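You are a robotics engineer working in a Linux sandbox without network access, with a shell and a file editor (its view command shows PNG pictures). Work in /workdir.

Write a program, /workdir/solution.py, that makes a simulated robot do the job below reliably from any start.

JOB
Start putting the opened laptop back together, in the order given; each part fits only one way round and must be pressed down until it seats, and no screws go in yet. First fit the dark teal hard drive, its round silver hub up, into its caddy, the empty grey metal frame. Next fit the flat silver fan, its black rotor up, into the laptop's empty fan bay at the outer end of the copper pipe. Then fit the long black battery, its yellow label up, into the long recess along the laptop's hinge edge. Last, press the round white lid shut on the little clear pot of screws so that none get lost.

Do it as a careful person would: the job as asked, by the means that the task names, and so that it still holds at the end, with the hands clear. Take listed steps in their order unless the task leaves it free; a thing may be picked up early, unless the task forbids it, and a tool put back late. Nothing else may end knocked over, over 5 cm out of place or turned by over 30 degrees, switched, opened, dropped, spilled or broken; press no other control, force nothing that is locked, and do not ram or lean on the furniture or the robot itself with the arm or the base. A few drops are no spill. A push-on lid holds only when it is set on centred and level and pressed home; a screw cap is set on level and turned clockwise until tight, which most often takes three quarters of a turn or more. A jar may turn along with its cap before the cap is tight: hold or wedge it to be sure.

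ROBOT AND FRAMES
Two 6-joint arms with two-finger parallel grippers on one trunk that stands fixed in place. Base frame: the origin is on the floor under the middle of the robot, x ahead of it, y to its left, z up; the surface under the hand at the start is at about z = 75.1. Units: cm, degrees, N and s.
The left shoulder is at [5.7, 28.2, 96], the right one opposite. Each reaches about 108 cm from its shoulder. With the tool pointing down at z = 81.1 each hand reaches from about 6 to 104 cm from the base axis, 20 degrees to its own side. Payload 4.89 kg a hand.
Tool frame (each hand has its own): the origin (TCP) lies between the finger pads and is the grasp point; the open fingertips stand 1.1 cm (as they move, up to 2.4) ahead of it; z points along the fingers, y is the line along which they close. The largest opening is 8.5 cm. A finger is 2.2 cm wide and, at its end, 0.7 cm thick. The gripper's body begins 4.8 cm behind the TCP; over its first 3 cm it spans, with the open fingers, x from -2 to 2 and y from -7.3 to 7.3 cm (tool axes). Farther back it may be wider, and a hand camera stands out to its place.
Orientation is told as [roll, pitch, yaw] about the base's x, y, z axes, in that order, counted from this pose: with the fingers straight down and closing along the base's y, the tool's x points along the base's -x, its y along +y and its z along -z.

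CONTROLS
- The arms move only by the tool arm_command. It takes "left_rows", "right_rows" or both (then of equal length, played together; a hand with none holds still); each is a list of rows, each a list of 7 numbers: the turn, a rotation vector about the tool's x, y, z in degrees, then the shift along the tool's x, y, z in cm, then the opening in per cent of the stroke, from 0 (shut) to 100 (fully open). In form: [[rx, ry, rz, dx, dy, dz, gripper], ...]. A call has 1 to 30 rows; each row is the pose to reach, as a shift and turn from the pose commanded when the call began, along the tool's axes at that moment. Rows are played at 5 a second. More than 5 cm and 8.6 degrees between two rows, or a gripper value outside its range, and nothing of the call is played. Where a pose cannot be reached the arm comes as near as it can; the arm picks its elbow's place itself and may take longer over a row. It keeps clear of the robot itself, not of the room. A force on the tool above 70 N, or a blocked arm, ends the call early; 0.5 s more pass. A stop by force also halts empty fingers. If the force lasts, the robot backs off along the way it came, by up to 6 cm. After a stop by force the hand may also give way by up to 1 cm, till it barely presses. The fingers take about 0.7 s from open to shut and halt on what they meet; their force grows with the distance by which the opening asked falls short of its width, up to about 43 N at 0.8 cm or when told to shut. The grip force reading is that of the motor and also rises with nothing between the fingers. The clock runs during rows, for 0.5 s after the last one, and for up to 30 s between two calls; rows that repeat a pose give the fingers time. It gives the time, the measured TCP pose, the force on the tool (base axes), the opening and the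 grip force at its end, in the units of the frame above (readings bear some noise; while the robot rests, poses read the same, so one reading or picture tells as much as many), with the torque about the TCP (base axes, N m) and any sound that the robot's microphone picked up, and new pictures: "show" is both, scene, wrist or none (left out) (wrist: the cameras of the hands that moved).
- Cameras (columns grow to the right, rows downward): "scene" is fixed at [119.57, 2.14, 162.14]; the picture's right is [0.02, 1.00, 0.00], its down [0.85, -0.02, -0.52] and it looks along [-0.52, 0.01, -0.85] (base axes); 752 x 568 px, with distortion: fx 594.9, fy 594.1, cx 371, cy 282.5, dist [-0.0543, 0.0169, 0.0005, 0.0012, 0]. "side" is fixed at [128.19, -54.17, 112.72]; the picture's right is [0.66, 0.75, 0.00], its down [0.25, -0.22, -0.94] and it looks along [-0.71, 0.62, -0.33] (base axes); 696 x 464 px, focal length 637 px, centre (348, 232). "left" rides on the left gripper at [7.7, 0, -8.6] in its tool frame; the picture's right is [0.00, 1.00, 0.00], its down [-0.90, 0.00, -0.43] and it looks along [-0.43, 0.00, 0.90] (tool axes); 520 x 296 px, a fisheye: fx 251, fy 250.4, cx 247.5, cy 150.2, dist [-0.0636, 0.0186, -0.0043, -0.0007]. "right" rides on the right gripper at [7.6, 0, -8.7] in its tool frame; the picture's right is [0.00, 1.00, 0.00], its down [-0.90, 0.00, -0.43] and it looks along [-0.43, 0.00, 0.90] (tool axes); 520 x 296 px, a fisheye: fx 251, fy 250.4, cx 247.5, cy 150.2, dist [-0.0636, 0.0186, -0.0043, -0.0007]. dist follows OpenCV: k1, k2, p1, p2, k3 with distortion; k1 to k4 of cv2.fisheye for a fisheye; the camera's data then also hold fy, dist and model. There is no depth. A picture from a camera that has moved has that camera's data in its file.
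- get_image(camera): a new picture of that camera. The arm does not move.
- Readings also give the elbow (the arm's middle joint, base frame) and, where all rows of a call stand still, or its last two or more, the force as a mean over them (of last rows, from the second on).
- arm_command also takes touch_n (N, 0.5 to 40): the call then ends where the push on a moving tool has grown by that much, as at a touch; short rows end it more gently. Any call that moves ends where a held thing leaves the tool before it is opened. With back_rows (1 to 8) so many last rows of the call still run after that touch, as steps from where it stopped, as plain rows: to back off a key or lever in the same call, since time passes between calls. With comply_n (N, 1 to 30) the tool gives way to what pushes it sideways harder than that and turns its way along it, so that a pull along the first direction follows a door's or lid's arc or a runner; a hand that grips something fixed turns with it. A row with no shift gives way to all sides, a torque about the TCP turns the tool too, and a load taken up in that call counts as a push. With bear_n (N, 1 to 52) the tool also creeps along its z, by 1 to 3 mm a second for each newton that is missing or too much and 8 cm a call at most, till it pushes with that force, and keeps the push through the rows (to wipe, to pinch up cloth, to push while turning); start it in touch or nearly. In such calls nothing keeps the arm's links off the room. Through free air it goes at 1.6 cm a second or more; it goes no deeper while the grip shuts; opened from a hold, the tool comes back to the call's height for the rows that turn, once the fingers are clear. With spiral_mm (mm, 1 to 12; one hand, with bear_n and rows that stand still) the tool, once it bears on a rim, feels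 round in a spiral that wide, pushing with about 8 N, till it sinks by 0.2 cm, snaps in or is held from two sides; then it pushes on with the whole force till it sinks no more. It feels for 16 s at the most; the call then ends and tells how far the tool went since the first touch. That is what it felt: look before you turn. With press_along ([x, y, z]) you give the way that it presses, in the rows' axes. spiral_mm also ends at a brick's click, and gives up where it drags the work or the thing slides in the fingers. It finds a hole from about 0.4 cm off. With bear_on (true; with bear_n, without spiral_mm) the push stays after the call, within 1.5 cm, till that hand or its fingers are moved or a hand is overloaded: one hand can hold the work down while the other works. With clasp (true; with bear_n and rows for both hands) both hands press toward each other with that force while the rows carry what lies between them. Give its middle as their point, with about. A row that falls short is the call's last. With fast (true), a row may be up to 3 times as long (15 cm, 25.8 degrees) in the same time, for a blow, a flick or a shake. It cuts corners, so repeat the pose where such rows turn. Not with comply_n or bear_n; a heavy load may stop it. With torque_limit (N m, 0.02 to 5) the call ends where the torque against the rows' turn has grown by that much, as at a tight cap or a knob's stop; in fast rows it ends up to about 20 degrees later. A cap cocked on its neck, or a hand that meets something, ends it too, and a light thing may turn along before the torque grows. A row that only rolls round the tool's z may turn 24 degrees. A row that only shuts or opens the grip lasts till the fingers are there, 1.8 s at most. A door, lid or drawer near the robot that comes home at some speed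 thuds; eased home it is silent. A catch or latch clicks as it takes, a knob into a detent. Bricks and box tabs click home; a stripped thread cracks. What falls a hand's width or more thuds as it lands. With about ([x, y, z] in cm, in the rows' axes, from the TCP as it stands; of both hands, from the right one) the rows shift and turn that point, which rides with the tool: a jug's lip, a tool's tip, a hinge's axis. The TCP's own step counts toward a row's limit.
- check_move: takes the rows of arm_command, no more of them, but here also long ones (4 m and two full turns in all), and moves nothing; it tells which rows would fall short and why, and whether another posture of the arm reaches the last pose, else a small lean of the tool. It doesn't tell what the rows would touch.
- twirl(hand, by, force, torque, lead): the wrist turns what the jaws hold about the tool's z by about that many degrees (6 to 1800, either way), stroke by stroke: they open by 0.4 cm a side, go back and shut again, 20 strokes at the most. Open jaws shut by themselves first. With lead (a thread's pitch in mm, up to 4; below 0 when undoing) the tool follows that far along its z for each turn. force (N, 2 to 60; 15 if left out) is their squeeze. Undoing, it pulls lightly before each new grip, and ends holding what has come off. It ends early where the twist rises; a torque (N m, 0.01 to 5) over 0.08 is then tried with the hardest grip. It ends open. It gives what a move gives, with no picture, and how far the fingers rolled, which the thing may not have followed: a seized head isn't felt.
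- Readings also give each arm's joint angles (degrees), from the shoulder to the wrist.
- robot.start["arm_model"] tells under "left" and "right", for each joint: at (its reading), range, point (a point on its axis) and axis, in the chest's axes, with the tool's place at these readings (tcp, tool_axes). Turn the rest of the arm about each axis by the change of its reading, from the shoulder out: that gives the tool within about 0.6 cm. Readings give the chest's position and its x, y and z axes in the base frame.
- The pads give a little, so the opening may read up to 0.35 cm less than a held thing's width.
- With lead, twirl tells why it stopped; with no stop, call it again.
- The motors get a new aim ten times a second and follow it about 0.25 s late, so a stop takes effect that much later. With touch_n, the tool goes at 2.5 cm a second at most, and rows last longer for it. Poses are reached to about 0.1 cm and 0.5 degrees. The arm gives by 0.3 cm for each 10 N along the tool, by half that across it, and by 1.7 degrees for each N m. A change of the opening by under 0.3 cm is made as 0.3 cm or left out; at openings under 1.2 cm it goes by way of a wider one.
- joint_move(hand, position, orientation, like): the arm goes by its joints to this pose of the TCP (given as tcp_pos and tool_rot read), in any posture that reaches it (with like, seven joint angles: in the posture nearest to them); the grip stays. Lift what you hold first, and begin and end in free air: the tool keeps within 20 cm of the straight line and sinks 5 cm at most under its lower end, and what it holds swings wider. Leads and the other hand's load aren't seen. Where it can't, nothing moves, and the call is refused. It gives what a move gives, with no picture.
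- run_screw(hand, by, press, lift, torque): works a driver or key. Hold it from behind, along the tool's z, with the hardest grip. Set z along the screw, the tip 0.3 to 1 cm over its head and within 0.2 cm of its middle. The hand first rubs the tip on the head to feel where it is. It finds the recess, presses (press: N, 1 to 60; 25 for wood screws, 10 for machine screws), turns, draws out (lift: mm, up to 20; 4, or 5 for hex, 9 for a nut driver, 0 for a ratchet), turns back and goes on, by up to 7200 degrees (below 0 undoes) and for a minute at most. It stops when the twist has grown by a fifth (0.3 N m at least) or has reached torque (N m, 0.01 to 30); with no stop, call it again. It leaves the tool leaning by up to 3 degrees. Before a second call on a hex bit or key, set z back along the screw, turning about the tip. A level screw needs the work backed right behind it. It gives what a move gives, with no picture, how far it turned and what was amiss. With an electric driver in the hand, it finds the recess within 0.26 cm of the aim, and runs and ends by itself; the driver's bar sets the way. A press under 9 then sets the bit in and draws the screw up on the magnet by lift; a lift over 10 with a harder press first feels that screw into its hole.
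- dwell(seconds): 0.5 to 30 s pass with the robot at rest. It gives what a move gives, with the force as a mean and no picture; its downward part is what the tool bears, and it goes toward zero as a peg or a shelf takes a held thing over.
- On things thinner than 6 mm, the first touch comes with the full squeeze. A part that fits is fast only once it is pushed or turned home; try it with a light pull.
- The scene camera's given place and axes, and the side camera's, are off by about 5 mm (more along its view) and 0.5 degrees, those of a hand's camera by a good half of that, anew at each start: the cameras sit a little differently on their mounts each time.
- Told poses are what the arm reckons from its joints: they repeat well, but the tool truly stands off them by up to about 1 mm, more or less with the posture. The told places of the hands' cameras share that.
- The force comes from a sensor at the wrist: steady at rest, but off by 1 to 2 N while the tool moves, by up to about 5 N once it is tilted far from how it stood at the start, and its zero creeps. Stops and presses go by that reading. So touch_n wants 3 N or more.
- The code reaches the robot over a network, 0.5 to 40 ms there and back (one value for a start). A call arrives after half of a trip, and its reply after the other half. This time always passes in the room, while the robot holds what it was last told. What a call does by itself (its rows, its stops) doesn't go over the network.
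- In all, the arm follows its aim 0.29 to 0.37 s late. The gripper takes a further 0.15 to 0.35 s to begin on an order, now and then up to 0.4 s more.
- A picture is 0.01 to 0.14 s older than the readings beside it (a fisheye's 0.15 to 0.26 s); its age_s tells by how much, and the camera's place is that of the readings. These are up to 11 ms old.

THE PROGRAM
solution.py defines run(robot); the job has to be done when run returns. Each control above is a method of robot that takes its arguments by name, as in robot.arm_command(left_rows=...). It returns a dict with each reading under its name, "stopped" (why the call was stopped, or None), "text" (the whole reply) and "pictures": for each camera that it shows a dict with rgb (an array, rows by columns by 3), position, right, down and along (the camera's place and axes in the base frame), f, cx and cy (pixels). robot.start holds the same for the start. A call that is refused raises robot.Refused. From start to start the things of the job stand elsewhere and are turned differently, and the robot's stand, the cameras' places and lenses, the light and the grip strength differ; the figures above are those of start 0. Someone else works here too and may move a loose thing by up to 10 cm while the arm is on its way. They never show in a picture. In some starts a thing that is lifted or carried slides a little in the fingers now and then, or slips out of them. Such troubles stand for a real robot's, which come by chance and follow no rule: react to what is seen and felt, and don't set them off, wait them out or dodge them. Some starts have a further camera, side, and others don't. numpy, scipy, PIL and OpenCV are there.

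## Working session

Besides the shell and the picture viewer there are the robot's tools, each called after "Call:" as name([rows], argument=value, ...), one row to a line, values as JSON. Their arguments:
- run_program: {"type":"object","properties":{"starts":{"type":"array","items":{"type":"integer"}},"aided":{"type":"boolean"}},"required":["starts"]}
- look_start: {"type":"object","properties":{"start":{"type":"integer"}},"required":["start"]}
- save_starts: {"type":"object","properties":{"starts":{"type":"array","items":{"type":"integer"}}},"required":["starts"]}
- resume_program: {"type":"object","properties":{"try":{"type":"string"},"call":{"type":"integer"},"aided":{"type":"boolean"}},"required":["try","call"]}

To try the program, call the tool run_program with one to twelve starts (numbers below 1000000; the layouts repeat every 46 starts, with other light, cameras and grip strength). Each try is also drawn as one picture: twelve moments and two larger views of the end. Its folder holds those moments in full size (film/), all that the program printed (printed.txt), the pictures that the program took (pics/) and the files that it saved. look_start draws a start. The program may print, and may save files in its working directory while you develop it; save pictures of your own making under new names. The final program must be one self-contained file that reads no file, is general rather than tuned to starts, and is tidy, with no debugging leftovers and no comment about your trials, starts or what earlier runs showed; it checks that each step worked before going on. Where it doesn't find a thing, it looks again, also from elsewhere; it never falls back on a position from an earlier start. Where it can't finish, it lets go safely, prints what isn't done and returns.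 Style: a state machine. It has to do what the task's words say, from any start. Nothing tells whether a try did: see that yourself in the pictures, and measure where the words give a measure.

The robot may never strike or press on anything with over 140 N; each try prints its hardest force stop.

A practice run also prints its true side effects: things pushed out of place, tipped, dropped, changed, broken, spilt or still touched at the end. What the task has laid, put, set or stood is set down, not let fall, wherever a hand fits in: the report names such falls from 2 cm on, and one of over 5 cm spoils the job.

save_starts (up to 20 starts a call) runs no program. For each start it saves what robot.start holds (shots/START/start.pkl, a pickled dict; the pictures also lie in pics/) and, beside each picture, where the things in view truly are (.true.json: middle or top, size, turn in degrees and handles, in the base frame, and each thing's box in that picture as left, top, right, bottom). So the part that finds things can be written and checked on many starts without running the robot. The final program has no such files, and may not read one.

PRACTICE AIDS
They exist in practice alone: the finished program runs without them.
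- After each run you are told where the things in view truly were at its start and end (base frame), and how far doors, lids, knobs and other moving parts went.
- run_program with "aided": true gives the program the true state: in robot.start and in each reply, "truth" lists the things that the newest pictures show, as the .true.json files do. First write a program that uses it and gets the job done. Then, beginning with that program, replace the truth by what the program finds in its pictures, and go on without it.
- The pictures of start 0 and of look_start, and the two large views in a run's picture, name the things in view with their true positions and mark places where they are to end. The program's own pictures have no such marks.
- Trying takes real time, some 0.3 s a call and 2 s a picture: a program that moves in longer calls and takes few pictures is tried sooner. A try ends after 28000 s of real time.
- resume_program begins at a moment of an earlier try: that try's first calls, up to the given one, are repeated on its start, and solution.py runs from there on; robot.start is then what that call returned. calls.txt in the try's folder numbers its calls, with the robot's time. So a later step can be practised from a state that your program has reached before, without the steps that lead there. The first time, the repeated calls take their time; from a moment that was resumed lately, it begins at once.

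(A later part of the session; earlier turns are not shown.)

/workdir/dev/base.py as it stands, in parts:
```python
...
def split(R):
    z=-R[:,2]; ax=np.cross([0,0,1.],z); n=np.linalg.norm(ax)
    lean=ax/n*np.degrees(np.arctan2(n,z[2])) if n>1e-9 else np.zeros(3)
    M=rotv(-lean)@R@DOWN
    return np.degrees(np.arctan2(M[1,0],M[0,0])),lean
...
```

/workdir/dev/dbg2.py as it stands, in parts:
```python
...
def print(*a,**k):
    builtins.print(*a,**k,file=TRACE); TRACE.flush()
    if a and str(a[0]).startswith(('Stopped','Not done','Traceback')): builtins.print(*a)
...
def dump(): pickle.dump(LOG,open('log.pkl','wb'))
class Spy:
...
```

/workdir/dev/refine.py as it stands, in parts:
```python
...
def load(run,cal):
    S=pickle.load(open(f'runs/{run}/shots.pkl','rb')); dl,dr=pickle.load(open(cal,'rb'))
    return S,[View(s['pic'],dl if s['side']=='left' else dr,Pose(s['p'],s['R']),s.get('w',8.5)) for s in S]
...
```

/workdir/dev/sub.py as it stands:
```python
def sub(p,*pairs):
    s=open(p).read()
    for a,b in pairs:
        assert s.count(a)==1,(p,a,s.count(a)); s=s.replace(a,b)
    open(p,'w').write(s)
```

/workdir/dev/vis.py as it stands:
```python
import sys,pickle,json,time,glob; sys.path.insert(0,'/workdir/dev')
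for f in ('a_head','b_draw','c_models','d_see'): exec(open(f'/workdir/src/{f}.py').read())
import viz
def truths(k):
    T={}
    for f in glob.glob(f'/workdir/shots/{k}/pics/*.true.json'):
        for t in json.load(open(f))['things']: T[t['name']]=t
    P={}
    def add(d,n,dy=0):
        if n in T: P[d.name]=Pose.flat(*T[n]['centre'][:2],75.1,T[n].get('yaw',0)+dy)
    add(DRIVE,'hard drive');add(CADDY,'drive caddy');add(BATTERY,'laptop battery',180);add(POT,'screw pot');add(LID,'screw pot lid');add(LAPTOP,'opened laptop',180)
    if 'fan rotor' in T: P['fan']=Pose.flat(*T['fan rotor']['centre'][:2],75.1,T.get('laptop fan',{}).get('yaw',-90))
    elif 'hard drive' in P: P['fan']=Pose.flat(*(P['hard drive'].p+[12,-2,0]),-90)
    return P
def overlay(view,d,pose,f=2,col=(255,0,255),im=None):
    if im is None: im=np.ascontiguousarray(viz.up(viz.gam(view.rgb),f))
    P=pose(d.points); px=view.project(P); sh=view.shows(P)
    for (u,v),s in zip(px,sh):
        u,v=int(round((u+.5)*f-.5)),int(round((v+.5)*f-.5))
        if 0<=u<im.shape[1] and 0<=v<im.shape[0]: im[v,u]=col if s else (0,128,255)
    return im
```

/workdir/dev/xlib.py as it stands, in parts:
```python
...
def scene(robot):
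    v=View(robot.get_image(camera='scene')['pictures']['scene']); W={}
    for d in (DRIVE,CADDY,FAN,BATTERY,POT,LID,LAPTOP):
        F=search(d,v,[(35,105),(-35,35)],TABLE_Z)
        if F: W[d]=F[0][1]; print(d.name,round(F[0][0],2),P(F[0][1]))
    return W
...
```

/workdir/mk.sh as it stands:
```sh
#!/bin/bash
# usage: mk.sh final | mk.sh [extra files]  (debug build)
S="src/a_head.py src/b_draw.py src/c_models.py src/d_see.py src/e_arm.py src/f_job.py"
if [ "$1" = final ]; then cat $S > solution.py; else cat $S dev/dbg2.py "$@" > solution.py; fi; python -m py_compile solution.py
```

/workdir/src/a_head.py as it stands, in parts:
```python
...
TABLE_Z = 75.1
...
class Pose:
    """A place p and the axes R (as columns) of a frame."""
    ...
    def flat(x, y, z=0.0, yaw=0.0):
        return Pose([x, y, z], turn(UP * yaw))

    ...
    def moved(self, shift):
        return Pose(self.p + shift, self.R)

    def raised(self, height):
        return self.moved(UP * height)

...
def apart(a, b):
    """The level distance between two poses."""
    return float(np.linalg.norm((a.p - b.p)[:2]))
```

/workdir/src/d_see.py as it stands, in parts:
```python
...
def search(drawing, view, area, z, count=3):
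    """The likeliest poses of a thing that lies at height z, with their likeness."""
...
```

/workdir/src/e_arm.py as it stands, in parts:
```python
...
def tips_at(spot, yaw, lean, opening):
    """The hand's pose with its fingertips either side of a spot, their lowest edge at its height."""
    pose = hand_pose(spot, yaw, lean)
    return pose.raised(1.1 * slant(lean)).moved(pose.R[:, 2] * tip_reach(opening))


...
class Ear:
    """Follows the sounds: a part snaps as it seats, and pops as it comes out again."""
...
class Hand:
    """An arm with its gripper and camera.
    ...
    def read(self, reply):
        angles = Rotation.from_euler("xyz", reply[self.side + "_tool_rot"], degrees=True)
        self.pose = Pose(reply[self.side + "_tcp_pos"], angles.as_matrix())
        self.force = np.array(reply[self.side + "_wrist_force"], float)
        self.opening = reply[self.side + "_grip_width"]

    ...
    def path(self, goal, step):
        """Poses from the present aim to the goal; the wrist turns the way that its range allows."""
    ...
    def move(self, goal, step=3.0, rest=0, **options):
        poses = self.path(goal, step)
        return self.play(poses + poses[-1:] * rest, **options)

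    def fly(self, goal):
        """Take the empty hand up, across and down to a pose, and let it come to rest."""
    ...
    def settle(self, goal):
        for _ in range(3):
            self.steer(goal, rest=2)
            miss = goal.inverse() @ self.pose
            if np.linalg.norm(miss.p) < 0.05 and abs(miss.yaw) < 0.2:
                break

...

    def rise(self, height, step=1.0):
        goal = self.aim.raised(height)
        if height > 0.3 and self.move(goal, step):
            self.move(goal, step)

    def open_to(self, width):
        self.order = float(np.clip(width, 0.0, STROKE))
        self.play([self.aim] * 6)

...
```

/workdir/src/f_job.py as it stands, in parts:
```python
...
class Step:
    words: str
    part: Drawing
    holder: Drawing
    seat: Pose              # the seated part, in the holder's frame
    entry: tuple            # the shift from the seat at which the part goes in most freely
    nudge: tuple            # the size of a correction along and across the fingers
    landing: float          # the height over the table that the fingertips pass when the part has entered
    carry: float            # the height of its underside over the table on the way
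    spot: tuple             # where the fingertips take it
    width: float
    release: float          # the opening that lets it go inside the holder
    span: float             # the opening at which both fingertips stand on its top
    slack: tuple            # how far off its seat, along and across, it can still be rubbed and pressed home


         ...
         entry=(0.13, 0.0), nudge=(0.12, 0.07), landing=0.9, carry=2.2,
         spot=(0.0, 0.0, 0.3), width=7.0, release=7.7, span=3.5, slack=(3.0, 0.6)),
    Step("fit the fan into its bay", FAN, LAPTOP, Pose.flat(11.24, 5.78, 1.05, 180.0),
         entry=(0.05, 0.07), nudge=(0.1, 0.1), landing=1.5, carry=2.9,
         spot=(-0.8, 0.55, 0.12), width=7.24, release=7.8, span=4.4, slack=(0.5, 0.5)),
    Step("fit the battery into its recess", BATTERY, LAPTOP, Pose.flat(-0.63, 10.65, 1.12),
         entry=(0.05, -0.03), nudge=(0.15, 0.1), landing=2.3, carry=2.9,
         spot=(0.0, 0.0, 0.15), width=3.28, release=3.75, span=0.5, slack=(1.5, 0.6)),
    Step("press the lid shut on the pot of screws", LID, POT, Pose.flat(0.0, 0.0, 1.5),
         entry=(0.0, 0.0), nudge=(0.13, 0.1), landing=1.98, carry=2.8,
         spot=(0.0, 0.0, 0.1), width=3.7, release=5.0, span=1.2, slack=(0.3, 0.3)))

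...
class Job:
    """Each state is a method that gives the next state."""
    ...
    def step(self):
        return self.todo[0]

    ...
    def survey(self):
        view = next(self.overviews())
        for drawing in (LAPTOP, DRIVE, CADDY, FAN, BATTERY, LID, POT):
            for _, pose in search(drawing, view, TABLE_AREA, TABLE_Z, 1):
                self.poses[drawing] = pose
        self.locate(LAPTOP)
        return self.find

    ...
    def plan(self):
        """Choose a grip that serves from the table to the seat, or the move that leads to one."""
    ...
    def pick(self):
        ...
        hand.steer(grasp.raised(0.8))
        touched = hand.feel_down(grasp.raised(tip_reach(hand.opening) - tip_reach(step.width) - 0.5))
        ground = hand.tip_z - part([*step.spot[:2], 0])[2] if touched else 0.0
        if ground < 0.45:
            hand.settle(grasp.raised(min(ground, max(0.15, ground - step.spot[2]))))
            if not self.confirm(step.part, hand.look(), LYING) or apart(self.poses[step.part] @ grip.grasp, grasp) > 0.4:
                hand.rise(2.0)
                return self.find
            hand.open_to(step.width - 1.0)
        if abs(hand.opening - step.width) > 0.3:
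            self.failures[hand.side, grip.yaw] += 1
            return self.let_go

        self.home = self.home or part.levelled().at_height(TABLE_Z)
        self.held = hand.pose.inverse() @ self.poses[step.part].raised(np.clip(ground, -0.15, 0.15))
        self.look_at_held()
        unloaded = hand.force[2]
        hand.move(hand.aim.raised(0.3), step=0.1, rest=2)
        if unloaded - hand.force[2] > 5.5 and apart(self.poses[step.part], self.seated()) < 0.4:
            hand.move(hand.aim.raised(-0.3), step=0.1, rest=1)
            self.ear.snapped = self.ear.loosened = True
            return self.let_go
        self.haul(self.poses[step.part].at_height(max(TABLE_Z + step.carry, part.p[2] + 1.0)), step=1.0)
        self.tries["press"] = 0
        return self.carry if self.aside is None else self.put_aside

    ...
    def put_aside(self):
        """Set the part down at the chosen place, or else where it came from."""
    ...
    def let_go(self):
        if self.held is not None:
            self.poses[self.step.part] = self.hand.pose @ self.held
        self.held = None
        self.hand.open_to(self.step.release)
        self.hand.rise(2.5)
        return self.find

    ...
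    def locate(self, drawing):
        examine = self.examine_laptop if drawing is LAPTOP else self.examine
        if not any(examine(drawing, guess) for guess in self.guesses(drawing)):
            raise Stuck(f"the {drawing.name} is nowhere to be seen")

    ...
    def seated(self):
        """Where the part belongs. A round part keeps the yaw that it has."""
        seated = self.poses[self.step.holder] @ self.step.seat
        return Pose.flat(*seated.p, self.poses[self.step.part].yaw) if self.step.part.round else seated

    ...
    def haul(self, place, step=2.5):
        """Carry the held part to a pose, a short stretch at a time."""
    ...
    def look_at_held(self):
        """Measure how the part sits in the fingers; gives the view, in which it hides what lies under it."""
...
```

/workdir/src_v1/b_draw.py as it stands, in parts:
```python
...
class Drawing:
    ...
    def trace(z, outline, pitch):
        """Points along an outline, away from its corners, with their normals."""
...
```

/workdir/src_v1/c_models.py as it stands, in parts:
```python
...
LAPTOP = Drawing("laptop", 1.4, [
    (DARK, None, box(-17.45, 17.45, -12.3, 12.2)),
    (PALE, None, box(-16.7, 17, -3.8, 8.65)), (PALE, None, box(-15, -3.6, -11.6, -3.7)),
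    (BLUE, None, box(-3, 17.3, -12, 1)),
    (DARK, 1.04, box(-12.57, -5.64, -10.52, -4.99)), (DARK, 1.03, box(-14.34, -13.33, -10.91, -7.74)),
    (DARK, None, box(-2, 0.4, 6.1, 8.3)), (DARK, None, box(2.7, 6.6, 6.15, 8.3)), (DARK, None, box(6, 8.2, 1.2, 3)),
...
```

```bash
cd /workdir && awk '/FIND battery/{p=1} p' runs/022_start69/trace.txt | cut -c1-210 | head -90
```

```text
t348 c216 FIND battery [left] 
     v45 REC battery (68.71 11.45 75.10 | 90.12 t0.0) fit 1.00 shown 1.00 [1.0, 1.0, 1.0, 1.0, 0.18, 0.17, 1.0, 1.0, 0.27]
     v46 laptop (49.61 13.39 75.10 | 91.05 t0.0) fit 0.90 shown 1.30 moved 0.08 [ 0.14  0.26  0.3  -0.1  -0.01 -0.23]
t367 c228 JUDGE battery [left] miss (-1.66 -29.70 -1.12 | -0.93 t0.0) snapped False
t367 c228 PLAN battery [left] 
t367 c228 PICK battery [left] left 180 0 spare 21.6 13.3 aside None
     v49 battery (68.68 11.43 75.10 | 89.91 t0.0) fit 1.00 shown 0.86 moved 0.03 
     feel True off goal (0.01 -0.00 0.39 | 0.09 t0.2) tip 0.04 F [0.3 0.6 1. ] w 4.39
     v50 battery (68.69 11.44 75.10 | 89.94 t0.0) fit 1.00 shown 0.72 moved 0.02 
     v51 HELD (-0.01 -0.01 -2.49 | 179.92 t0.5) [1.0, 1.0, 0.89, 0.88]
t386 c239 CARRY battery [left] held (-0.01 -0.01 -2.49 | 179.92 t0.5) w 3.24
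     v52 HELD (-0.03 -0.02 -2.49 | -179.97 t0.5) [0.99, 1.0, 0.89, 0.88]
      >> t387 STOP stopped in row 1 (left hand): the held thing left the tool; the commanded pose is now the measured o
t388 c242 LET_GO battery [left] held (-0.03 -0.02 -2.49 | -179.97 t0.5) w 2.16 miss (-1.51 -28.43 1.75 | -1.01 t0.3)
t392 c244 FIND battery [left] 
     v53 REC battery (69.33 11.34 75.10 | 92.63 t0.0) fit 1.00 shown 1.00 [0.78, 1.0, 1.0, 0.22, 0.23, 1.0, 1.0, 0.3]
     v54 laptop (49.62 13.40 75.10 | 90.94 t0.0) fit 0.91 shown 1.32 moved 0.02 [ 0.2   0.27  0.33 -0.09 -0.1  -0.16]
t410 c256 JUDGE battery [left] miss (-1.75 -30.32 -1.12 | 1.69 t0.0) snapped False
t410 c256 PLAN battery [left] 
t410 c256 PICK battery [left] left 180 0 spare 21.0 13.3 aside None
     v57 battery (69.39 11.33 75.10 | 92.56 t0.0) fit 1.00 shown 0.85 moved 0.06 
     feel True off goal (0.03 -0.01 0.38 | 0.04 t0.3) tip 0.02 F [-0.1 -0.2  1. ] w 4.39
     v58 battery (69.39 11.30 75.10 | 92.61 t0.0) fit 1.00 shown 0.72 moved 0.03 
     v59 HELD (0.03 0.05 -2.52 | 179.93 t0.4) [1.0, 1.0, 0.89, 0.88]
      >> t429 STOP stopped in row 3 (left hand): the held thing left the tool; the commanded pose is now the measured o
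t430 c268 LET_GO battery [left] held (0.03 0.05 -2.52 | 179.93 t0.4) w 2.4 miss (-1.77 -30.44 1.12 | 1.60 t0.4)
t434 c270 FIND battery [left] 
     v60 REC battery (68.64 11.28 75.10 | 92.93 t0.0) fit 1.00 shown 1.00 [0.16, 1.0, 1.0, 0.8, 0.79, 1.0, 1.0]
     v61 laptop (49.63 13.38 75.10 | 90.89 t0.0) fit 0.91 shown 1.31 moved 0.01 [ 0.19  0.26  0.33 -0.14 -0.08 -0.11]
t452 c282 JUDGE battery [left] miss (-1.76 -29.63 -1.12 | 2.04 t0.0) snapped False
t452 c282 PLAN battery [left] 
t452 c282 PICK battery [left] left 180 0 spare 21.6 13.3 aside None
     v64 battery (68.64 11.24 75.10 | 92.91 t0.0) fit 1.00 shown 0.86 moved 0.05 
     feel True off goal (0.04 0.03 0.37 | 0.39 t0.1) tip 0.02 F [ 0.5 -0.3  0.8] w 4.44
     v65 battery (68.62 11.23 75.10 | 92.86 t0.0) fit 1.00 shown 0.72 moved 0.02 
     v66 HELD (0.06 -0.01 -2.49 | 179.98 t0.2) [1.0, 1.0, 0.89, 0.88]
t470 c293 CARRY battery [left] held (0.06 -0.01 -2.49 | 179.98 t0.2) w 3.24
     v67 HELD (0.06 0.00 -2.50 | 179.95 t0.2) [1.0, 1.0, 0.89, 0.88]
     v68 HELD (0.05 -0.01 -2.50 | 179.90 t0.2) [0.98, 1.0, 0.89, 0.88]
     v68 laptop (49.70 13.37 75.10 | 90.88 t0.0) fit 0.80 shown 0.09 moved 0.08 
t474 c297 LOWER battery [left] held (0.05 -0.01 -2.50 | 179.90 t0.2) w 3.24
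      >> t476 STOP stopped in row 6 (left hand): the held thing left the tool; the commanded pose is now the measured o
t477 c299 LET_GO battery [left] held (0.05 -0.01 -2.50 | 179.90 t0.2) w 2.33 miss (0.32 -2.23 1.66 | -0.07 t0.4)
t481 c301 FIND battery [left] 
     v69 REC battery (40.28 12.97 76.63 | 95.78 t2.7) fit 0.99 shown 1.00 [0.1, 0.96, 0.18, 0.17, 0.99, 0.15]
     v69 laptop (49.67 13.40 75.10 | 90.87 t0.0) fit 0.89 shown 0.38 moved 0.05 
t485 c304 JUDGE battery [left] miss (0.34 -1.26 0.41 | 4.91 t2.7) snapped False
t485 c304 PLAN battery [left] 
t485 c304 PICK battery [left] left 180 0 spare 13.2 13.3 aside None
     v70 battery (40.30 12.96 76.63 | 95.92 t2.7) fit 0.87 shown 0.86 moved 0.03 
     feel True off goal (0.03 -0.05 0.32 | -0.13 t0.1) tip 1.49 F [0.4 0.  1. ] w 4.37
     v71 battery (40.26 12.91 76.63 | 95.69 t2.7) fit 0.95 shown 0.72 moved 0.07 
      >> t499 STOP stopped in row 6 (left hand): the held thing left the tool; the commanded pose is now the measured o
t499 c313 LET_GO battery [left] held None w 2.4
t503 c315 FIND battery [left] 
     v72 REC battery (39.95 12.91 76.18 | 95.18 t2.0) fit 0.99 shown 1.00 [0.99, 0.99, 0.16, 0.16, 0.99, 0.16]
     v72 laptop (49.66 13.38 75.10 | 90.88 t0.0) fit 0.87 shown 0.39 moved 0.02 
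t506 c318 JUDGE battery [left] miss (0.31 -0.93 -0.04 | 4.30 t2.0) snapped False
t506 c318 PLAN battery [left] 
t506 c318 PICK battery [left] left 0 0 spare 13.4 13.3 aside None
     v73 battery (39.91 12.89 76.18 | 95.27 t2.0) fit 1.00 shown 0.62 moved 0.04 
     feel True off goal (-0.04 -0.04 0.99 | 0.23 t0.2) tip 1.72 F [ 0.2 -0.2  0.4] w 4.37
t516 c323 LET_GO battery [left] held None w 4.37
t520 c325 FIND battery [left] 
     v74 REC battery (39.96 12.90 76.19 | 95.18 t2.1) fit 0.97 shown 1.00 [0.97, 0.95, 0.17, 0.16, 0.97, 0.17]
     v74 laptop (49.68 13.38 75.10 | 90.83 t0.0) fit 0.88 shown 0.41 moved 0.02 
t526 c329 JUDGE battery [left] miss (0.30 -0.92 -0.03 | 4.35 t2.1) snapped False
t526 c329 PLAN battery [left] 
t526 c329 PICK battery [left] right 0 0 spare 26.0 27.5 aside None
     v75 battery (39.91 12.92 76.19 | 95.58 t2.1) fit 0.99 shown 0.63 moved 0.05 
     feel True off goal (-0.05 -0.02 0.95 | 0.22 t0.2) tip 1.69 F [-0.7  0.5  0.3] w 4.39
t542 c337 LET_GO battery [right] held None w 4.39
t546 c339 FIND battery [right] 
     v76 REC battery (39.94 12.90 76.17 | 95.58 t0.4) fit 0.97 shown 0.95 [0.96, 0.96, 0.97]
     v76 laptop (49.64 13.41 75.10 | 91.00 t0.0) fit 0.94 shown 0.28 moved 0.06 
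t551 c343 JUDGE battery [right] miss (0.28 -0.94 -0.05 | 4.58 t0.4) snapped False
t551 c343 PLAN battery [right] 
t551 c343 PICK battery [right] right 180 0 spare 10.1 8.8 aside None
     v77 battery (39.94 12.89 76.17 | 95.60 t0.4) fit 0.99 shown 0.86 moved 0.00 
     feel True off goal (-0.04 -0.00 0.85 | -0.00 t0.1) tip 1.57 F [-0.5 -0.2  0.2] w 4.44
t561 c348 LET_GO battery [right] held None w 4.44
t565 c350 FIND battery [right] 
     v78 REC battery (39.94 12.90 76.14 | 95.78 t1.0) fit 0.97 shown 0.95 [0.97, 0.97, 0.97]
     v78 laptop (49.63 13.42 75.10 | 91.03 t0.0) fit 0.93 shown 0.28 moved 0.01 
t572 c354 JUDGE battery [right] miss (0.29 -0.94 -0.08 | 4.75 t1.0) snapped False
t572 c354 PLAN battery [right] 
t572 c354 PICK battery [right] right 0 0 spare 26.6 27.5 aside None
     v79 battery (39.91 12.94 76.14 | 95.61 t1.0) fit 1.00 shown 0.66 moved 0.05 
     feel True off goal (0.01 -0.06 0.94 | 0.09 t0.1) tip 1.62 F [-0.4  0.5  0.5] w 4.39
t579 c359 LET_GO battery [right] held None w 4.39
```

```bash
cd /workdir && sed -n 158,168p runs/022_start101/calls.txt; grep -B12 -A8 "passed its limit" runs/019_start63/trace.txt | cut -c1-200 | head -50; ls dev; cat dev/x4.py | head -40
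```

```text
158 259.4 s arm_command
159 262.5 s arm_command
160 263.8 s arm_command
161 265.1 s arm_command
162 265.1 s get_image
163 267.6 s arm_command
164 267.7 s get_image
165 269.6 s arm_command
166 271.5 s arm_command
167 273.8 s arm_command
168 275.1 s arm_command
     v71 REC battery (17.55 -16.44 76.59 | 89.83 t0.1) fit 0.45 shown 1.00 [0.19, 0.19, 0.45, 0.45, 0.45]
     v72 REC battery (16.01 -22.10 75.10 | 89.78 t0.0) fit 0.43 shown 1.00 [0.13, 0.13, 0.14, 0.41, 0.43, 0.12, 0.43]
     v73 REC battery (16.10 -22.18 76.60 | 89.78 t0.1) fit 0.43 shown 1.00 [0.43, 0.43, 0.14, 0.17, 0.42, 0.43, 0.2, 0.43]
     v74 laptop (54.64 13.36 75.10 | 91.21 t0.0) fit 0.92 shown 1.35 moved 0.01 [-0.08  0.28 -0.27 -0.02 -0.14  0.03]
t505 c321 JUDGE battery [left] miss (-34.09 28.64 0.38 | -1.44 t0.1) snapped False
t505 c321 PLAN battery [left] 
t505 c321 PICK battery [left] left 0 0 spare 3.0 14.5 aside None
     v77 battery (16.47 -22.18 76.60 | 89.97 t0.1) fit 0.00 shown 0.70 moved 0.37 
t510 c324 FIND battery [left] 
     v78 REC battery None [0.21, 0.05]
     v80 REC battery None [0.07, 0.06]
     v81 REC battery None [0.07, 0.08]
      >> t535 STOP stopped in row 4 (left hand): the force on the tool passed its limit at 124 N (the readings are from
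      >> t536 STOP stopped in row 3 (left hand): the force on the tool passed its limit at 97 N (the readings are from 
     v82 REC battery None [0.0, 0.0]
     v84 REC battery None [0.14, 0.14, 0.21, 0.21]
     v85 REC battery None [0.13, 0.14, 0.15, 0.21, 0.17]
     v86 REC battery None [0.1, 0.09]
     v88 REC battery None [0.17, 0.16, 0.15, 0.16]
     v89 REC battery None [0.17, 0.16, 0.02, 0.02, 0.02]
     v90 REC battery None [0.06, 0.09]
     v93 REC battery None [0.15, 0.13, 0.15, 0.16, 0.31, 0.29, 0.19]
base.py
calib.py
crop.py
dbg.py
dbg2.py
exp4.py
exp5.py
explore1.py
explore2.py
explore3.py
models0.py
refine.py
show.py
sub.py
t_search.py
vis.py
viz.py
x1.py
x2.py
x3.py
x4.py
xlib.py

def run(robot):
    import builtins
    H=Hand(robot,'left')
    def show(tag,r): builtins.print(tag,'| stopped',r['stopped'],'|',r['text'][:420].replace('\n',' / '),'| keys',[k for k in r if not k.startswith(('left','right'))])
    H.move(hand_pose([92,30,95],0),rest=2)
    for k in range(4):
        r=robot.arm_command(left_rows=[[0,0,0,-1.0*i,0,0,100] for i in (1,2,3)]); show('out',r); builtins.print(r['left_tcp_pos'])
    r=robot.arm_command(left_rows=[[0,0,0,3.0*i,0,0,100] for i in (1,2,3,3,3)]); builtins.print(r['left_tcp_pos'])
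    H.read(r); H.aim=H.pose
    for st in (4,3):
      for g in ([60,30,95],[60,0,90],[80,30,90]):
        H.move(hand_pose(g,0),step=st); builtins.print(st,np.round(H.pose.p-H.aim.p,2))
```

```bash
cd /workdir && python dev/show.py 022_start101 36,37,38,58,59,65 1.5 raw
```

```text
(no output)
```

View /workdir/tmp/a.png

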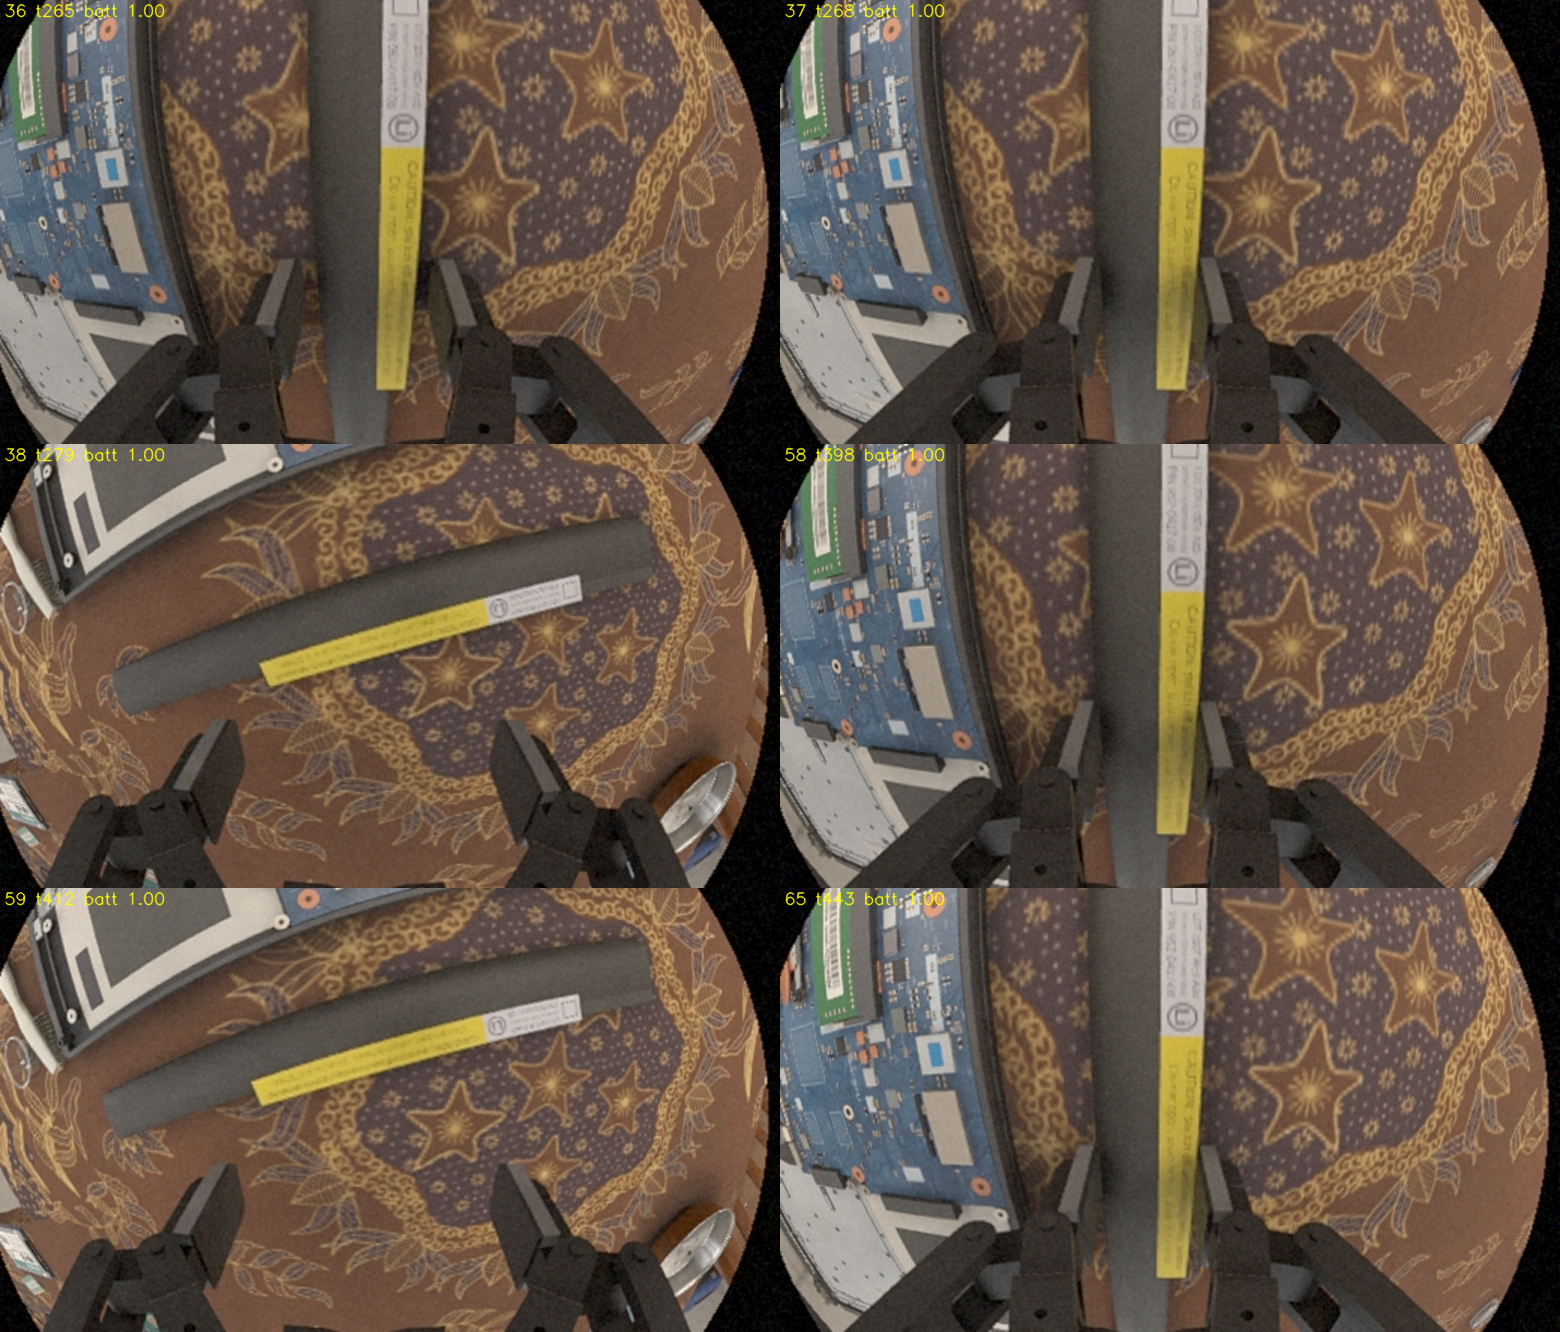

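```bash
cd /workdir && cat > tmp/t2.py <<'EOF'
import glob,re,collections
rows=collections.defaultdict(list)
for d in sorted(glob.glob('runs/01[789]*')+glob.glob('runs/02*')):
    try: T=open(d+'/trace.txt').read().split('\n')
    except: continue
    out=[];prev=None;t0=0
    for l in T:
        m=re.match(r't(\d+) c\d+ (\w+) ([a-z ]+?) \[',l)
        if not m: continue
        t,st,part=int(m[1]),m[2],m[3]
        if st=='LET_GO' and 'held None' not in l:
            w=float(re.search(r' w ([\d.]+)',l)[1]); W={'hard drive':7,'fan':7.24,'battery':3.28,'lid':3.7}[part]
            slip=w<W-.45
            rows[part].append(prev if slip else 'ok'); out.append(part[0]+('!'+prev[0] if slip else ''))
        prev=st
    print(d[5:],' '.join(out))
for p,v in rows.items(): print(p,collections.Counter(v))
EOF
python tmp/t2.py; python - <<'EOF'
import json,glob
for t in json.load(open(glob.glob('/workdir/shots/9/pics/*scene.true.json')[0]))['things']:
    if 'batt' in t['name'] or 'drive' in t['name'] or 'fan' in t['name']: print(t)
EOF
```

```text
017_start46 h f b l
017_start48 h f b l
017_start50 h h f b!C b l
017_start51 h f b l
018_start57 h f b!P b!P b
018_start58 h h f b l
018_start63 h!P h h!C h!C h h!P h f b l
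018_start71 h h f b l
018_start73 h h f b l
018_start91 h f b l
019_start57 h f b l
019_start58 h h f b l
019_start63 h!P h f!C f b!C
019_start73 h h f b l
020_start63 
021_start100 h!C h!P h f b l
021_start101 h!L
021_start63 h h f!C f b l
021_start69 h
021_start83 h h!C h f!C f b
021_start89 h f b l
021_start93 h f b l
021_start95 h h f!C f b l
021_start98 h!C h f!C f!P f b!C b!C b l
021_start99 h f b l
022_start101 h f b!P b!P b!P b!P b l
022_start102 h!P h f!C f!C f b l
022_start105 h f!P f b l
022_start106 h!P h f b l
022_start107 h!C h f b l
022_start108 h f!C f b!C b l
022_start110 h f b l
022_start111 h!P h!C h!P h f b l
022_start69 h h!P h f b!C b!P b!L
022_start83 h h f b l
hard drive Counter({'ok': 46, 'PICK': 8, 'CARRY': 7, 'PUT_ASIDE': 1, 'LOWER': 1})
fan Counter({'ok': 32, 'CARRY': 8, 'PICK': 2})
battery Counter({'ok': 30, 'PICK': 7, 'CARRY': 6, 'LOWER': 1})
lid Counter({'ok': 28})
{'name': 'drive caddy', 'centre': [79.4, -14.8, 75.4], 'size': [12.5, 7.3, 0.8], 'yaw': -120.0, 'tilt': 0, 'foot_top_z': [75.1, 75.8], 'box': [434, 382, 544, 465]}
{'name': 'laptop battery', 'centre': [63.6, 11.4, 75.5], 'size': [28.7, 3.4, 1.0], 'yaw': -90.0, 'tilt': 0, 'foot_top_z': [75.1, 76.0], 'box': [399, 224, 480, 330]}
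{'name': 'hard drive', 'centre': [74.0, 18.0, 75.4], 'size': [10.0, 7.0, 0.7], 'yaw': 0.0, 'tilt': 0, 'foot_top_z': [75.1, 75.8], 'box': [481, 247, 551, 289]}
{'name': 'solid state drive', 'centre': [70.5, -33.0, 75.4], 'size': [10.0, 7.0, 0.7], 'yaw': -98.0, 'tilt': 0, 'foot_top_z': [75.1, 75.8], 'box': [306, 466, 410, 573]}
{'name': 'fan rotor', 'centre': [86.0, 16.0, 75.4], 'moves': 'turns', 'axis': [0.0, 0.0, 1.0], 'pivot': [86.0, 16.0, 75.5], 'now': 0.0, 'shut_open': [0.0, 360.0], 'box': [574, 285, 600, 302]}
```

```bash
cd /workdir && awk '/FIND battery/{p=1} p' runs/022_start110/trace.txt | cut -c1-160 | head -12; cat > dev/x5.py <<'EOF'

def run(robot):
    import builtins
    R=Spy(robot); H=Hand(R,'left',Ear())
    B=Pose.flat(63.69,11.42,TABLE_Z,90.0)
    H.order=4.4
    for x in (0.0,-8.0,7.0,11.5):
        H.order=4.4
        H.fly((B@tips_at((x,0,0.1),180,0,3.28)).raised(2.0))
        for h in (0.08,0.25,0.4,0.55,0.7,0.85):
            H.open_to(4.4)
            H.settle(B@tips_at((x,0,h),180,0,3.28))
            out=[]
            for w in (3.3,3.0,2.7,2.4):
                H.open_to(w); g=R.last['left_grasp_force']
                out.append('%.1f: w%.2f g%.0f F(%.0f %.0f) tip %.2f'%(w,H.opening,g,H.force[0],H.force[2],H.tip_z-TABLE_Z))
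                if g>18: break
            builtins.print(x,h,' | '.join(out))
        H.open_to(4.4)
    dump()
EOF
./mk.sh dev/x5.py
```

```text
t226 c141 FIND battery [left] 
     v31 REC battery (63.63 11.40 75.10 | 90.14 t0.0) fit 1.00 shown 1.00 [0.83, 1.0, 1.0, 1.0, 0.79, 0.79, 1.0, 1.0]
     v32 laptop (44.56 13.38 75.10 | 91.21 t0.0) fit 0.91 shown 1.39 moved 0.04 [ 0.01  0.02  0.04 -0.23  0.56  0.03]
t245 c153 JUDGE battery [left] miss (-1.74 -29.67 -1.12 | -1.07 t0.0) snapped False
t245 c153 PLAN battery [left] 
t245 c153 PICK battery [left] left 180 0 spare 24.3 9.7 aside None
     v35 battery (63.65 11.39 75.10 | 90.01 t0.0) fit 1.00 shown 0.89 moved 0.03 
     feel True off goal (-0.00 0.01 0.40 | 0.09 t0.1) tip 0.04 F [ 0.2 -0.4  0.9] w 4.39
     v36 battery (63.66 11.40 75.10 | 90.03 t0.0) fit 1.00 shown 0.76 moved 0.01 
     v37 HELD (0.01 0.01 -2.50 | 179.96 t0.5) [1.0, 1.0, 0.9, 0.88]
t267 c166 CARRY battery [left] held (0.01 0.01 -2.50 | 179.96 t0.5) w 3.28
     v38 HELD (-0.00 0.05 -2.50 | -179.96 t0.5) [1.0, 1.0, 0.9, 0.88]
```

```bash
cd /workdir && sed -i 's/63.69,11.42/63.65,11.40/' dev/x5.py && ./mk.sh dev/x5.py
```

```text
(no output)
```

Call:
resume_program(try="022_start110", call=153)

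```text
start 110: the program ran to its end; ended at 581 s after 183 calls; force stops 0; side effects: none; picture: runs/023_start110/film.png
truly, at the start (base frame, cm): drive caddy middle [84.1, -12.8, 75.4], turned 9.0 degrees; opened laptop middle [44.6, 13.3, 76.5], turned -89.0 degrees; screw pot middle [55.3, -9.0, 76.1], turned -90.0 degrees; screw pot lid middle [52.0, -18.0, 75.4], turned -90.0 degrees; toothbrush middle [49.9, -8.3, 75.8], turned 23.0 degrees; steel parts dish middle [85.0, 33.0, 76.6], turned -90.0 degrees; solid state drive middle [70.5, -33.0, 75.4], turned -98.0 degrees; hard drive middle [74.0, 18.0, 75.4], turned 0.0 degrees; 4 GB memory module middle [50.9, 21.2, 76.6], turned -89.0 degrees; laptop battery middle [63.6, 11.4, 75.5], turned -90.0 degrees; fan rotor middle [86.0, 16.0, 75.4], turned to 0.0 degrees (shut 0.0, open 360.0); copper heat sink middle [42.3, 24.5, 76.6], turned -89.0 degrees; laptop fan middle [86.6, 15.8, 75.4], turned -90.0 degrees; 8 GB memory module middle [77.0, -40.0, 75.2], turned -78.0 degrees; wireless card middle [41.8, 18.1, 76.7], turned -89.0 degrees; cleaning cloth middle [98.5, 29.2, 75.1], its own corners [[90.5, 33.1, 75.1], [90.7, 33.1, 75.2], [106.5, 32.7, 75.2], [106.4, 32.8, 75.1]], 54% lying open
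truly, at the end (base frame, cm): drive caddy middle [84.3, -13.3, 75.4], turned 8.0 degrees; opened laptop middle [44.6, 13.3, 76.5], turned -89.0 degrees; screw pot middle [55.3, -9.0, 76.1], turned -90.0 degrees; laptop battery middle [63.9, 11.3, 75.5], turned -90.0 degrees; 4 GB memory module middle [50.9, 21.2, 76.6], turned -89.0 degrees; laptop screen lid middle [44.7, 13.3, 75.3], turned to -0.0 degrees (shut 0.0, open 130.0); wireless card middle [41.8, 18.1, 76.7], turned -89.0 degrees; copper heat sink middle [42.3, 24.5, 76.6], turned -89.0 degrees; steel parts dish middle [85.0, 33.0, 76.6], turned -90.0 degrees; laptop fan middle [39.2, 24.3, 76.5], turned -89.0 degrees; fan rotor middle [38.6, 24.5, 76.5], turned to 0.0 degrees (shut 0.0, open 360.0); cover screw middle [55.6, -8.4, 75.7], turned -10.0 degrees; cover screw middle [54.9, -8.5, 75.7], turned 30.0 degrees; toothbrush middle [49.9, -8.3, 75.8], turned 23.0 degrees; drive bay screw middle [56.0, -9.1, 75.7], turned -50.0 degrees; cover screw middle [55.3, -9.0, 75.7], turned 110.0 degrees
truly, parts that move: fan rotor turns from 0 (shut) to 360 (open) degrees: 0 at the start, 0 to 0 on the way, 0 at the end; laptop screen lid turns from 0 (shut) to 130 (open) degrees: -0 at the start, -0 to -0 on the way, -0 at the end
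) tip 0.63 | 2.7: w2.52 g3 F(1 5) tip 0.88 | 2.4: w2.27 g7 F(1 7) tip 0.94
0.0 0.85 3.3: w3.28 g0 F(0 0) tip 0.88 | 3.0: w2.96 g0 F(1 0) tip 0.85 | 2.7: w2.68 g0 F(1 1) tip 0.86 | 2.4: w2.37 g0 F(0 3) tip 0.96
-8.0 0.08 3.3: w3.28 g0 F(0 1) tip 0.13 | 3.0: w2.96 g0 F(1 1) tip 0.11 | 2.7: w2.72 g2 F(0 1) tip 0.11 | 2.4: w2.64 g19 F(0 3) tip 0.12
-8.0 0.25 3.3: w3.31 g0 F(0 0) tip 0.27 | 3.0: w3.00 g0 F(1 0) tip 0.24 | 2.7: w2.72 g0 F(1 1) tip 0.22 | 2.4: w2.64 g18 F(0 0) tip 0.21
-8.0 0.4 3.3: w3.28 g0 F(1 0) tip 0.39 | 3.0: w3.00 g0 F(1 0) tip 0.36 | 2.7: w2.68 g0 F(1 0) tip 0.34 | 2.4: w2.56 g19 F(0 2) tip 0.35
-8.0 0.55 3.3: w3.31 g0 F(1 0) tip 0.55 | 3.0: w3.04 g0 F(1 0) tip 0.51 | 2.7: w2.72 g0 F(1 0) tip 0.49 | 2.4: w2.52 g17 F(1 0) tip 0.48
-8.0 0.7 3.3: w3.28 g0 F(0 0) tip 0.70 | 3.0: w2.96 g0 F(1 0) tip 0.68 | 2.7: w2.68 g0 F(1 0) tip 0.66 | 2.4: w2.37 g0 F(1 0) tip 0.62
-8.0 0.85 3.3: w3.28 g0 F(0 1) tip 0.90 | 3.0: w2.96 g0 F(0 1) tip 0.87 | 2.7: w2.68 g0 F(0 1) tip 0.85 | 2.4: w2.37 g0 F(0 1) tip 0.82
7.0 0.08 3.3: w3.31 g2 F(1 1) tip 0.15 | 3.0: w3.31 g18 F(0 1) tip 0.15
7.0 0.25 3.3: w3.28 g0 F(1 1) tip 0.25 | 3.0: w3.28 g18 F(1 1) tip 0.25 | 2.7: w3.28 g29 F(1 1) tip 0.25
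7.0 0.4 3.3: w3.31 g0 F(0 0) tip 0.35 | 3.0: w3.28 g18 F(1 0) tip 0.35
7.0 0.55 3.3: w3.31 g0 F(1 0) tip 0.57 | 3.0: w3.04 g0 F(1 2) tip 0.59 | 2.7: w2.76 g0 F(2 3) tip 0.87 | 2.4: w2.37 g0 F(1 3) tip 0.90
7.0 0.7 3.3: w3.35 g0 F(0 1) tip 0.69 | 3.0: w3.04 g0 F(0 1) tip 0.68 | 2.7: w2.68 g0 F(1 2) tip 0.96 | 2.4: w2.37 g0 F(1 4) tip 0.96
7.0 0.85 3.3: w3.28 g0 F(1 2) tip 0.87 | 3.0: w2.96 g0 F(0 4) tip 0.87 | 2.7: w2.68 g1 F(0 4) tip 0.87 | 2.4: w2.41 g0 F(-0 4) tip 0.88
11.5 0.08 3.3: w3.28 g0 F(0 0) tip 0.09 | 3.0: w3.00 g1 F(0 -0) tip 0.06 | 2.7: w2.72 g1 F(0 0) tip 0.05 | 2.4: w2.68 g16 F(0 -0) tip 0.05
11.5 0.25 3.3: w3.35 g0 F(1 0) tip 0.23 | 3.0: w3.04 g0 F(1 0) tip 0.19 | 2.7: w2.76 g0 F(1 0) tip 0.17 | 2.4: w2.64 g19 F(1 0) tip 0.16
11.5 0.4 3.3: w3.31 g0 F(1 0) tip 0.36 | 3.0: w3.00 g0 F(0 0) tip 0.33 | 2.7: w2.72 g0 F(0 0) tip 0.31 | 2.4: w2.60 g19 F(0 0) tip 0.31
11.5 0.55 3.3: w3.24 g0 F(1 0) tip 0.53 | 3.0: w2.96 g0 F(0 0) tip 0.50 | 2.7: w2.64 g0 F(0 0) tip 0.48 | 2.4: w2.48 g6 F(0 1) tip 0.48
11.5 0.7 3.3: w3.28 g0 F(0 0) tip 0.72 | 3.0: w2.96 g0 F(1 0) tip 0.68 | 2.7: w2.68 g0 F(0 0) tip 0.66 | 2.4: w2.37 g0 F(1 1) tip 0.66
11.5 0.85 3.3: w3.28 g0 F(0 0) tip 0.87 | 3.0: w2.96 g0 F(0 0) tip 0.84 | 2.7: w2.68 g0 F(0 0) tip 0.82 | 2.4: w2.37 g0 F(0 0) tip 0.79
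```

```bash
cd /workdir && head -6 runs/023_start110/printed.txt
```

```text
0.0 0.08 3.3: w3.35 g2 F(0 1) tip 0.09 | 3.0: w3.35 g18 F(0 1) tip 0.10
0.0 0.25 3.3: w3.31 g0 F(0 0) tip 0.27 | 3.0: w3.28 g19 F(0 0) tip 0.27
0.0 0.4 3.3: w3.35 g0 F(1 -0) tip 0.48 | 3.0: w3.20 g18 F(1 0) tip 0.47 | 2.7: w3.20 g29 F(0 0) tip 0.47
0.0 0.55 3.3: w3.31 g0 F(1 1) tip 0.47 | 3.0: w3.20 g18 F(1 0) tip 0.46 | 2.7: w3.20 g29 F(1 1) tip 0.46
0.0 0.7 3.3: w3.31 g0 F(1 0) tip 0.67 | 3.0: w3.04 g0 F(0 0) tip 0.63 | 2.7: w2.52 g3 F(1 5) tip 0.88 | 2.4: w2.27 g7 F(1 7) tip 0.94
0.0 0.85 3.3: w3.28 g0 F(0 0) tip 0.88 | 3.0: w2.96 g0 F(1 0) tip 0.85 | 2.7: w2.68 g0 F(1 1) tip 0.86 | 2.4: w2.37 g0 F(0 3) tip 0.96
```

```bash
cd /workdir; cat > tmp/e3.py <<'EOF'
import sys; sys.path.insert(0,'dev')
from sub import sub
sub('src/f_job.py',
('''    width: float
    release''','''    width: float
    squeeze: float          # how far under that width the fingers are told to shut
    release'''),
('width=7.0, release','width=7.0, squeeze=1.0, release'),
('width=7.24, release','width=7.24, squeeze=1.0, release'),
('width=3.28, release','width=3.28, squeeze=1.0, release'),
('width=3.7, release','width=3.7, squeeze=1.0, release'),
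('hand.open_to(step.width - 1.0)','hand.open_to(step.width - step.squeeze)'),
('''        unloaded = hand.force[2]
        hand.move(hand.aim.raised(0.3), step=0.1, rest=2)
        if unloaded - hand.force[2] > 5.5 and apart(self.poses[step.part], self.seated()) < 0.4:
            hand.move(hand.aim.raised(-0.3), step=0.1, rest=1)
            self.ear.snapped = self.ear.loosened = True
''','''        if apart(self.poses[step.part], self.seated()) < 0.4 and hand.tug() > 5.5:
            self.ear.snapped = self.ear.loosened = True     # it is fast, so the last pop was another part's
'''))
sub('src/e_arm.py',
('''    def rise(self''','''    def tug(self):
        """Pull lightly at what is held and come back; gives the force that this took."""
        unloaded = self.force[2]
        self.move(self.aim.raised(0.3), step=0.1, rest=2)
        pull = unloaded - self.force[2]
        self.move(self.aim.raised(-0.3), step=0.1, rest=1)
        return pull

    def rise(self'''))
EOF
python tmp/e3.py
cat > dev/x6.py <<'EOF'

def run(robot):
    import builtins
    R=Spy(robot); J=Job(R); J.todo=J.todo[2:]; S=J.step
    try:
        J.survey()
        res={}
        for rnd in range(6):
          for z,sq in ((0.15,1.0),(0.05,1.0),(0.05,0.5)):
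            S.spot=(0,0,z); S.squeeze=sq
            J.tries.clear(); J.failures.clear()
            J.views={}; J.locate(S.part); J.views[LAPTOP]=J.views[S.part]
            out='ok'
            try:
                st=J.plan()
                if st.__name__!='pick': st(); continue
                st=J.pick()
                if st.__name__!='carry': out='nopick'
                else:
                    g=R.last['left_grasp_force'] if 'left_grasp_force' in R.last else 0
                    p=J.poses[S.part]
                    for _ in range(2):
                        J.haul(p.moved([3,12,0])); J.haul(p)
                    J.look_at_held(); out='ok w%.2f g%.0f t%.1f z%.2f'%(J.hand.opening,g,J.held.tilt,J.held.p[2])
                    J.put_aside()
            except Slipped: out='SLIP'
            J.let_go()
            res.setdefault((z,sq),[]).append(out)
        for k,v in res.items(): builtins.print(k,v)
    except Exception: traceback.print_exc()
    dump()
EOF
./mk.sh dev/x6.py
```

```text
(no output)
```

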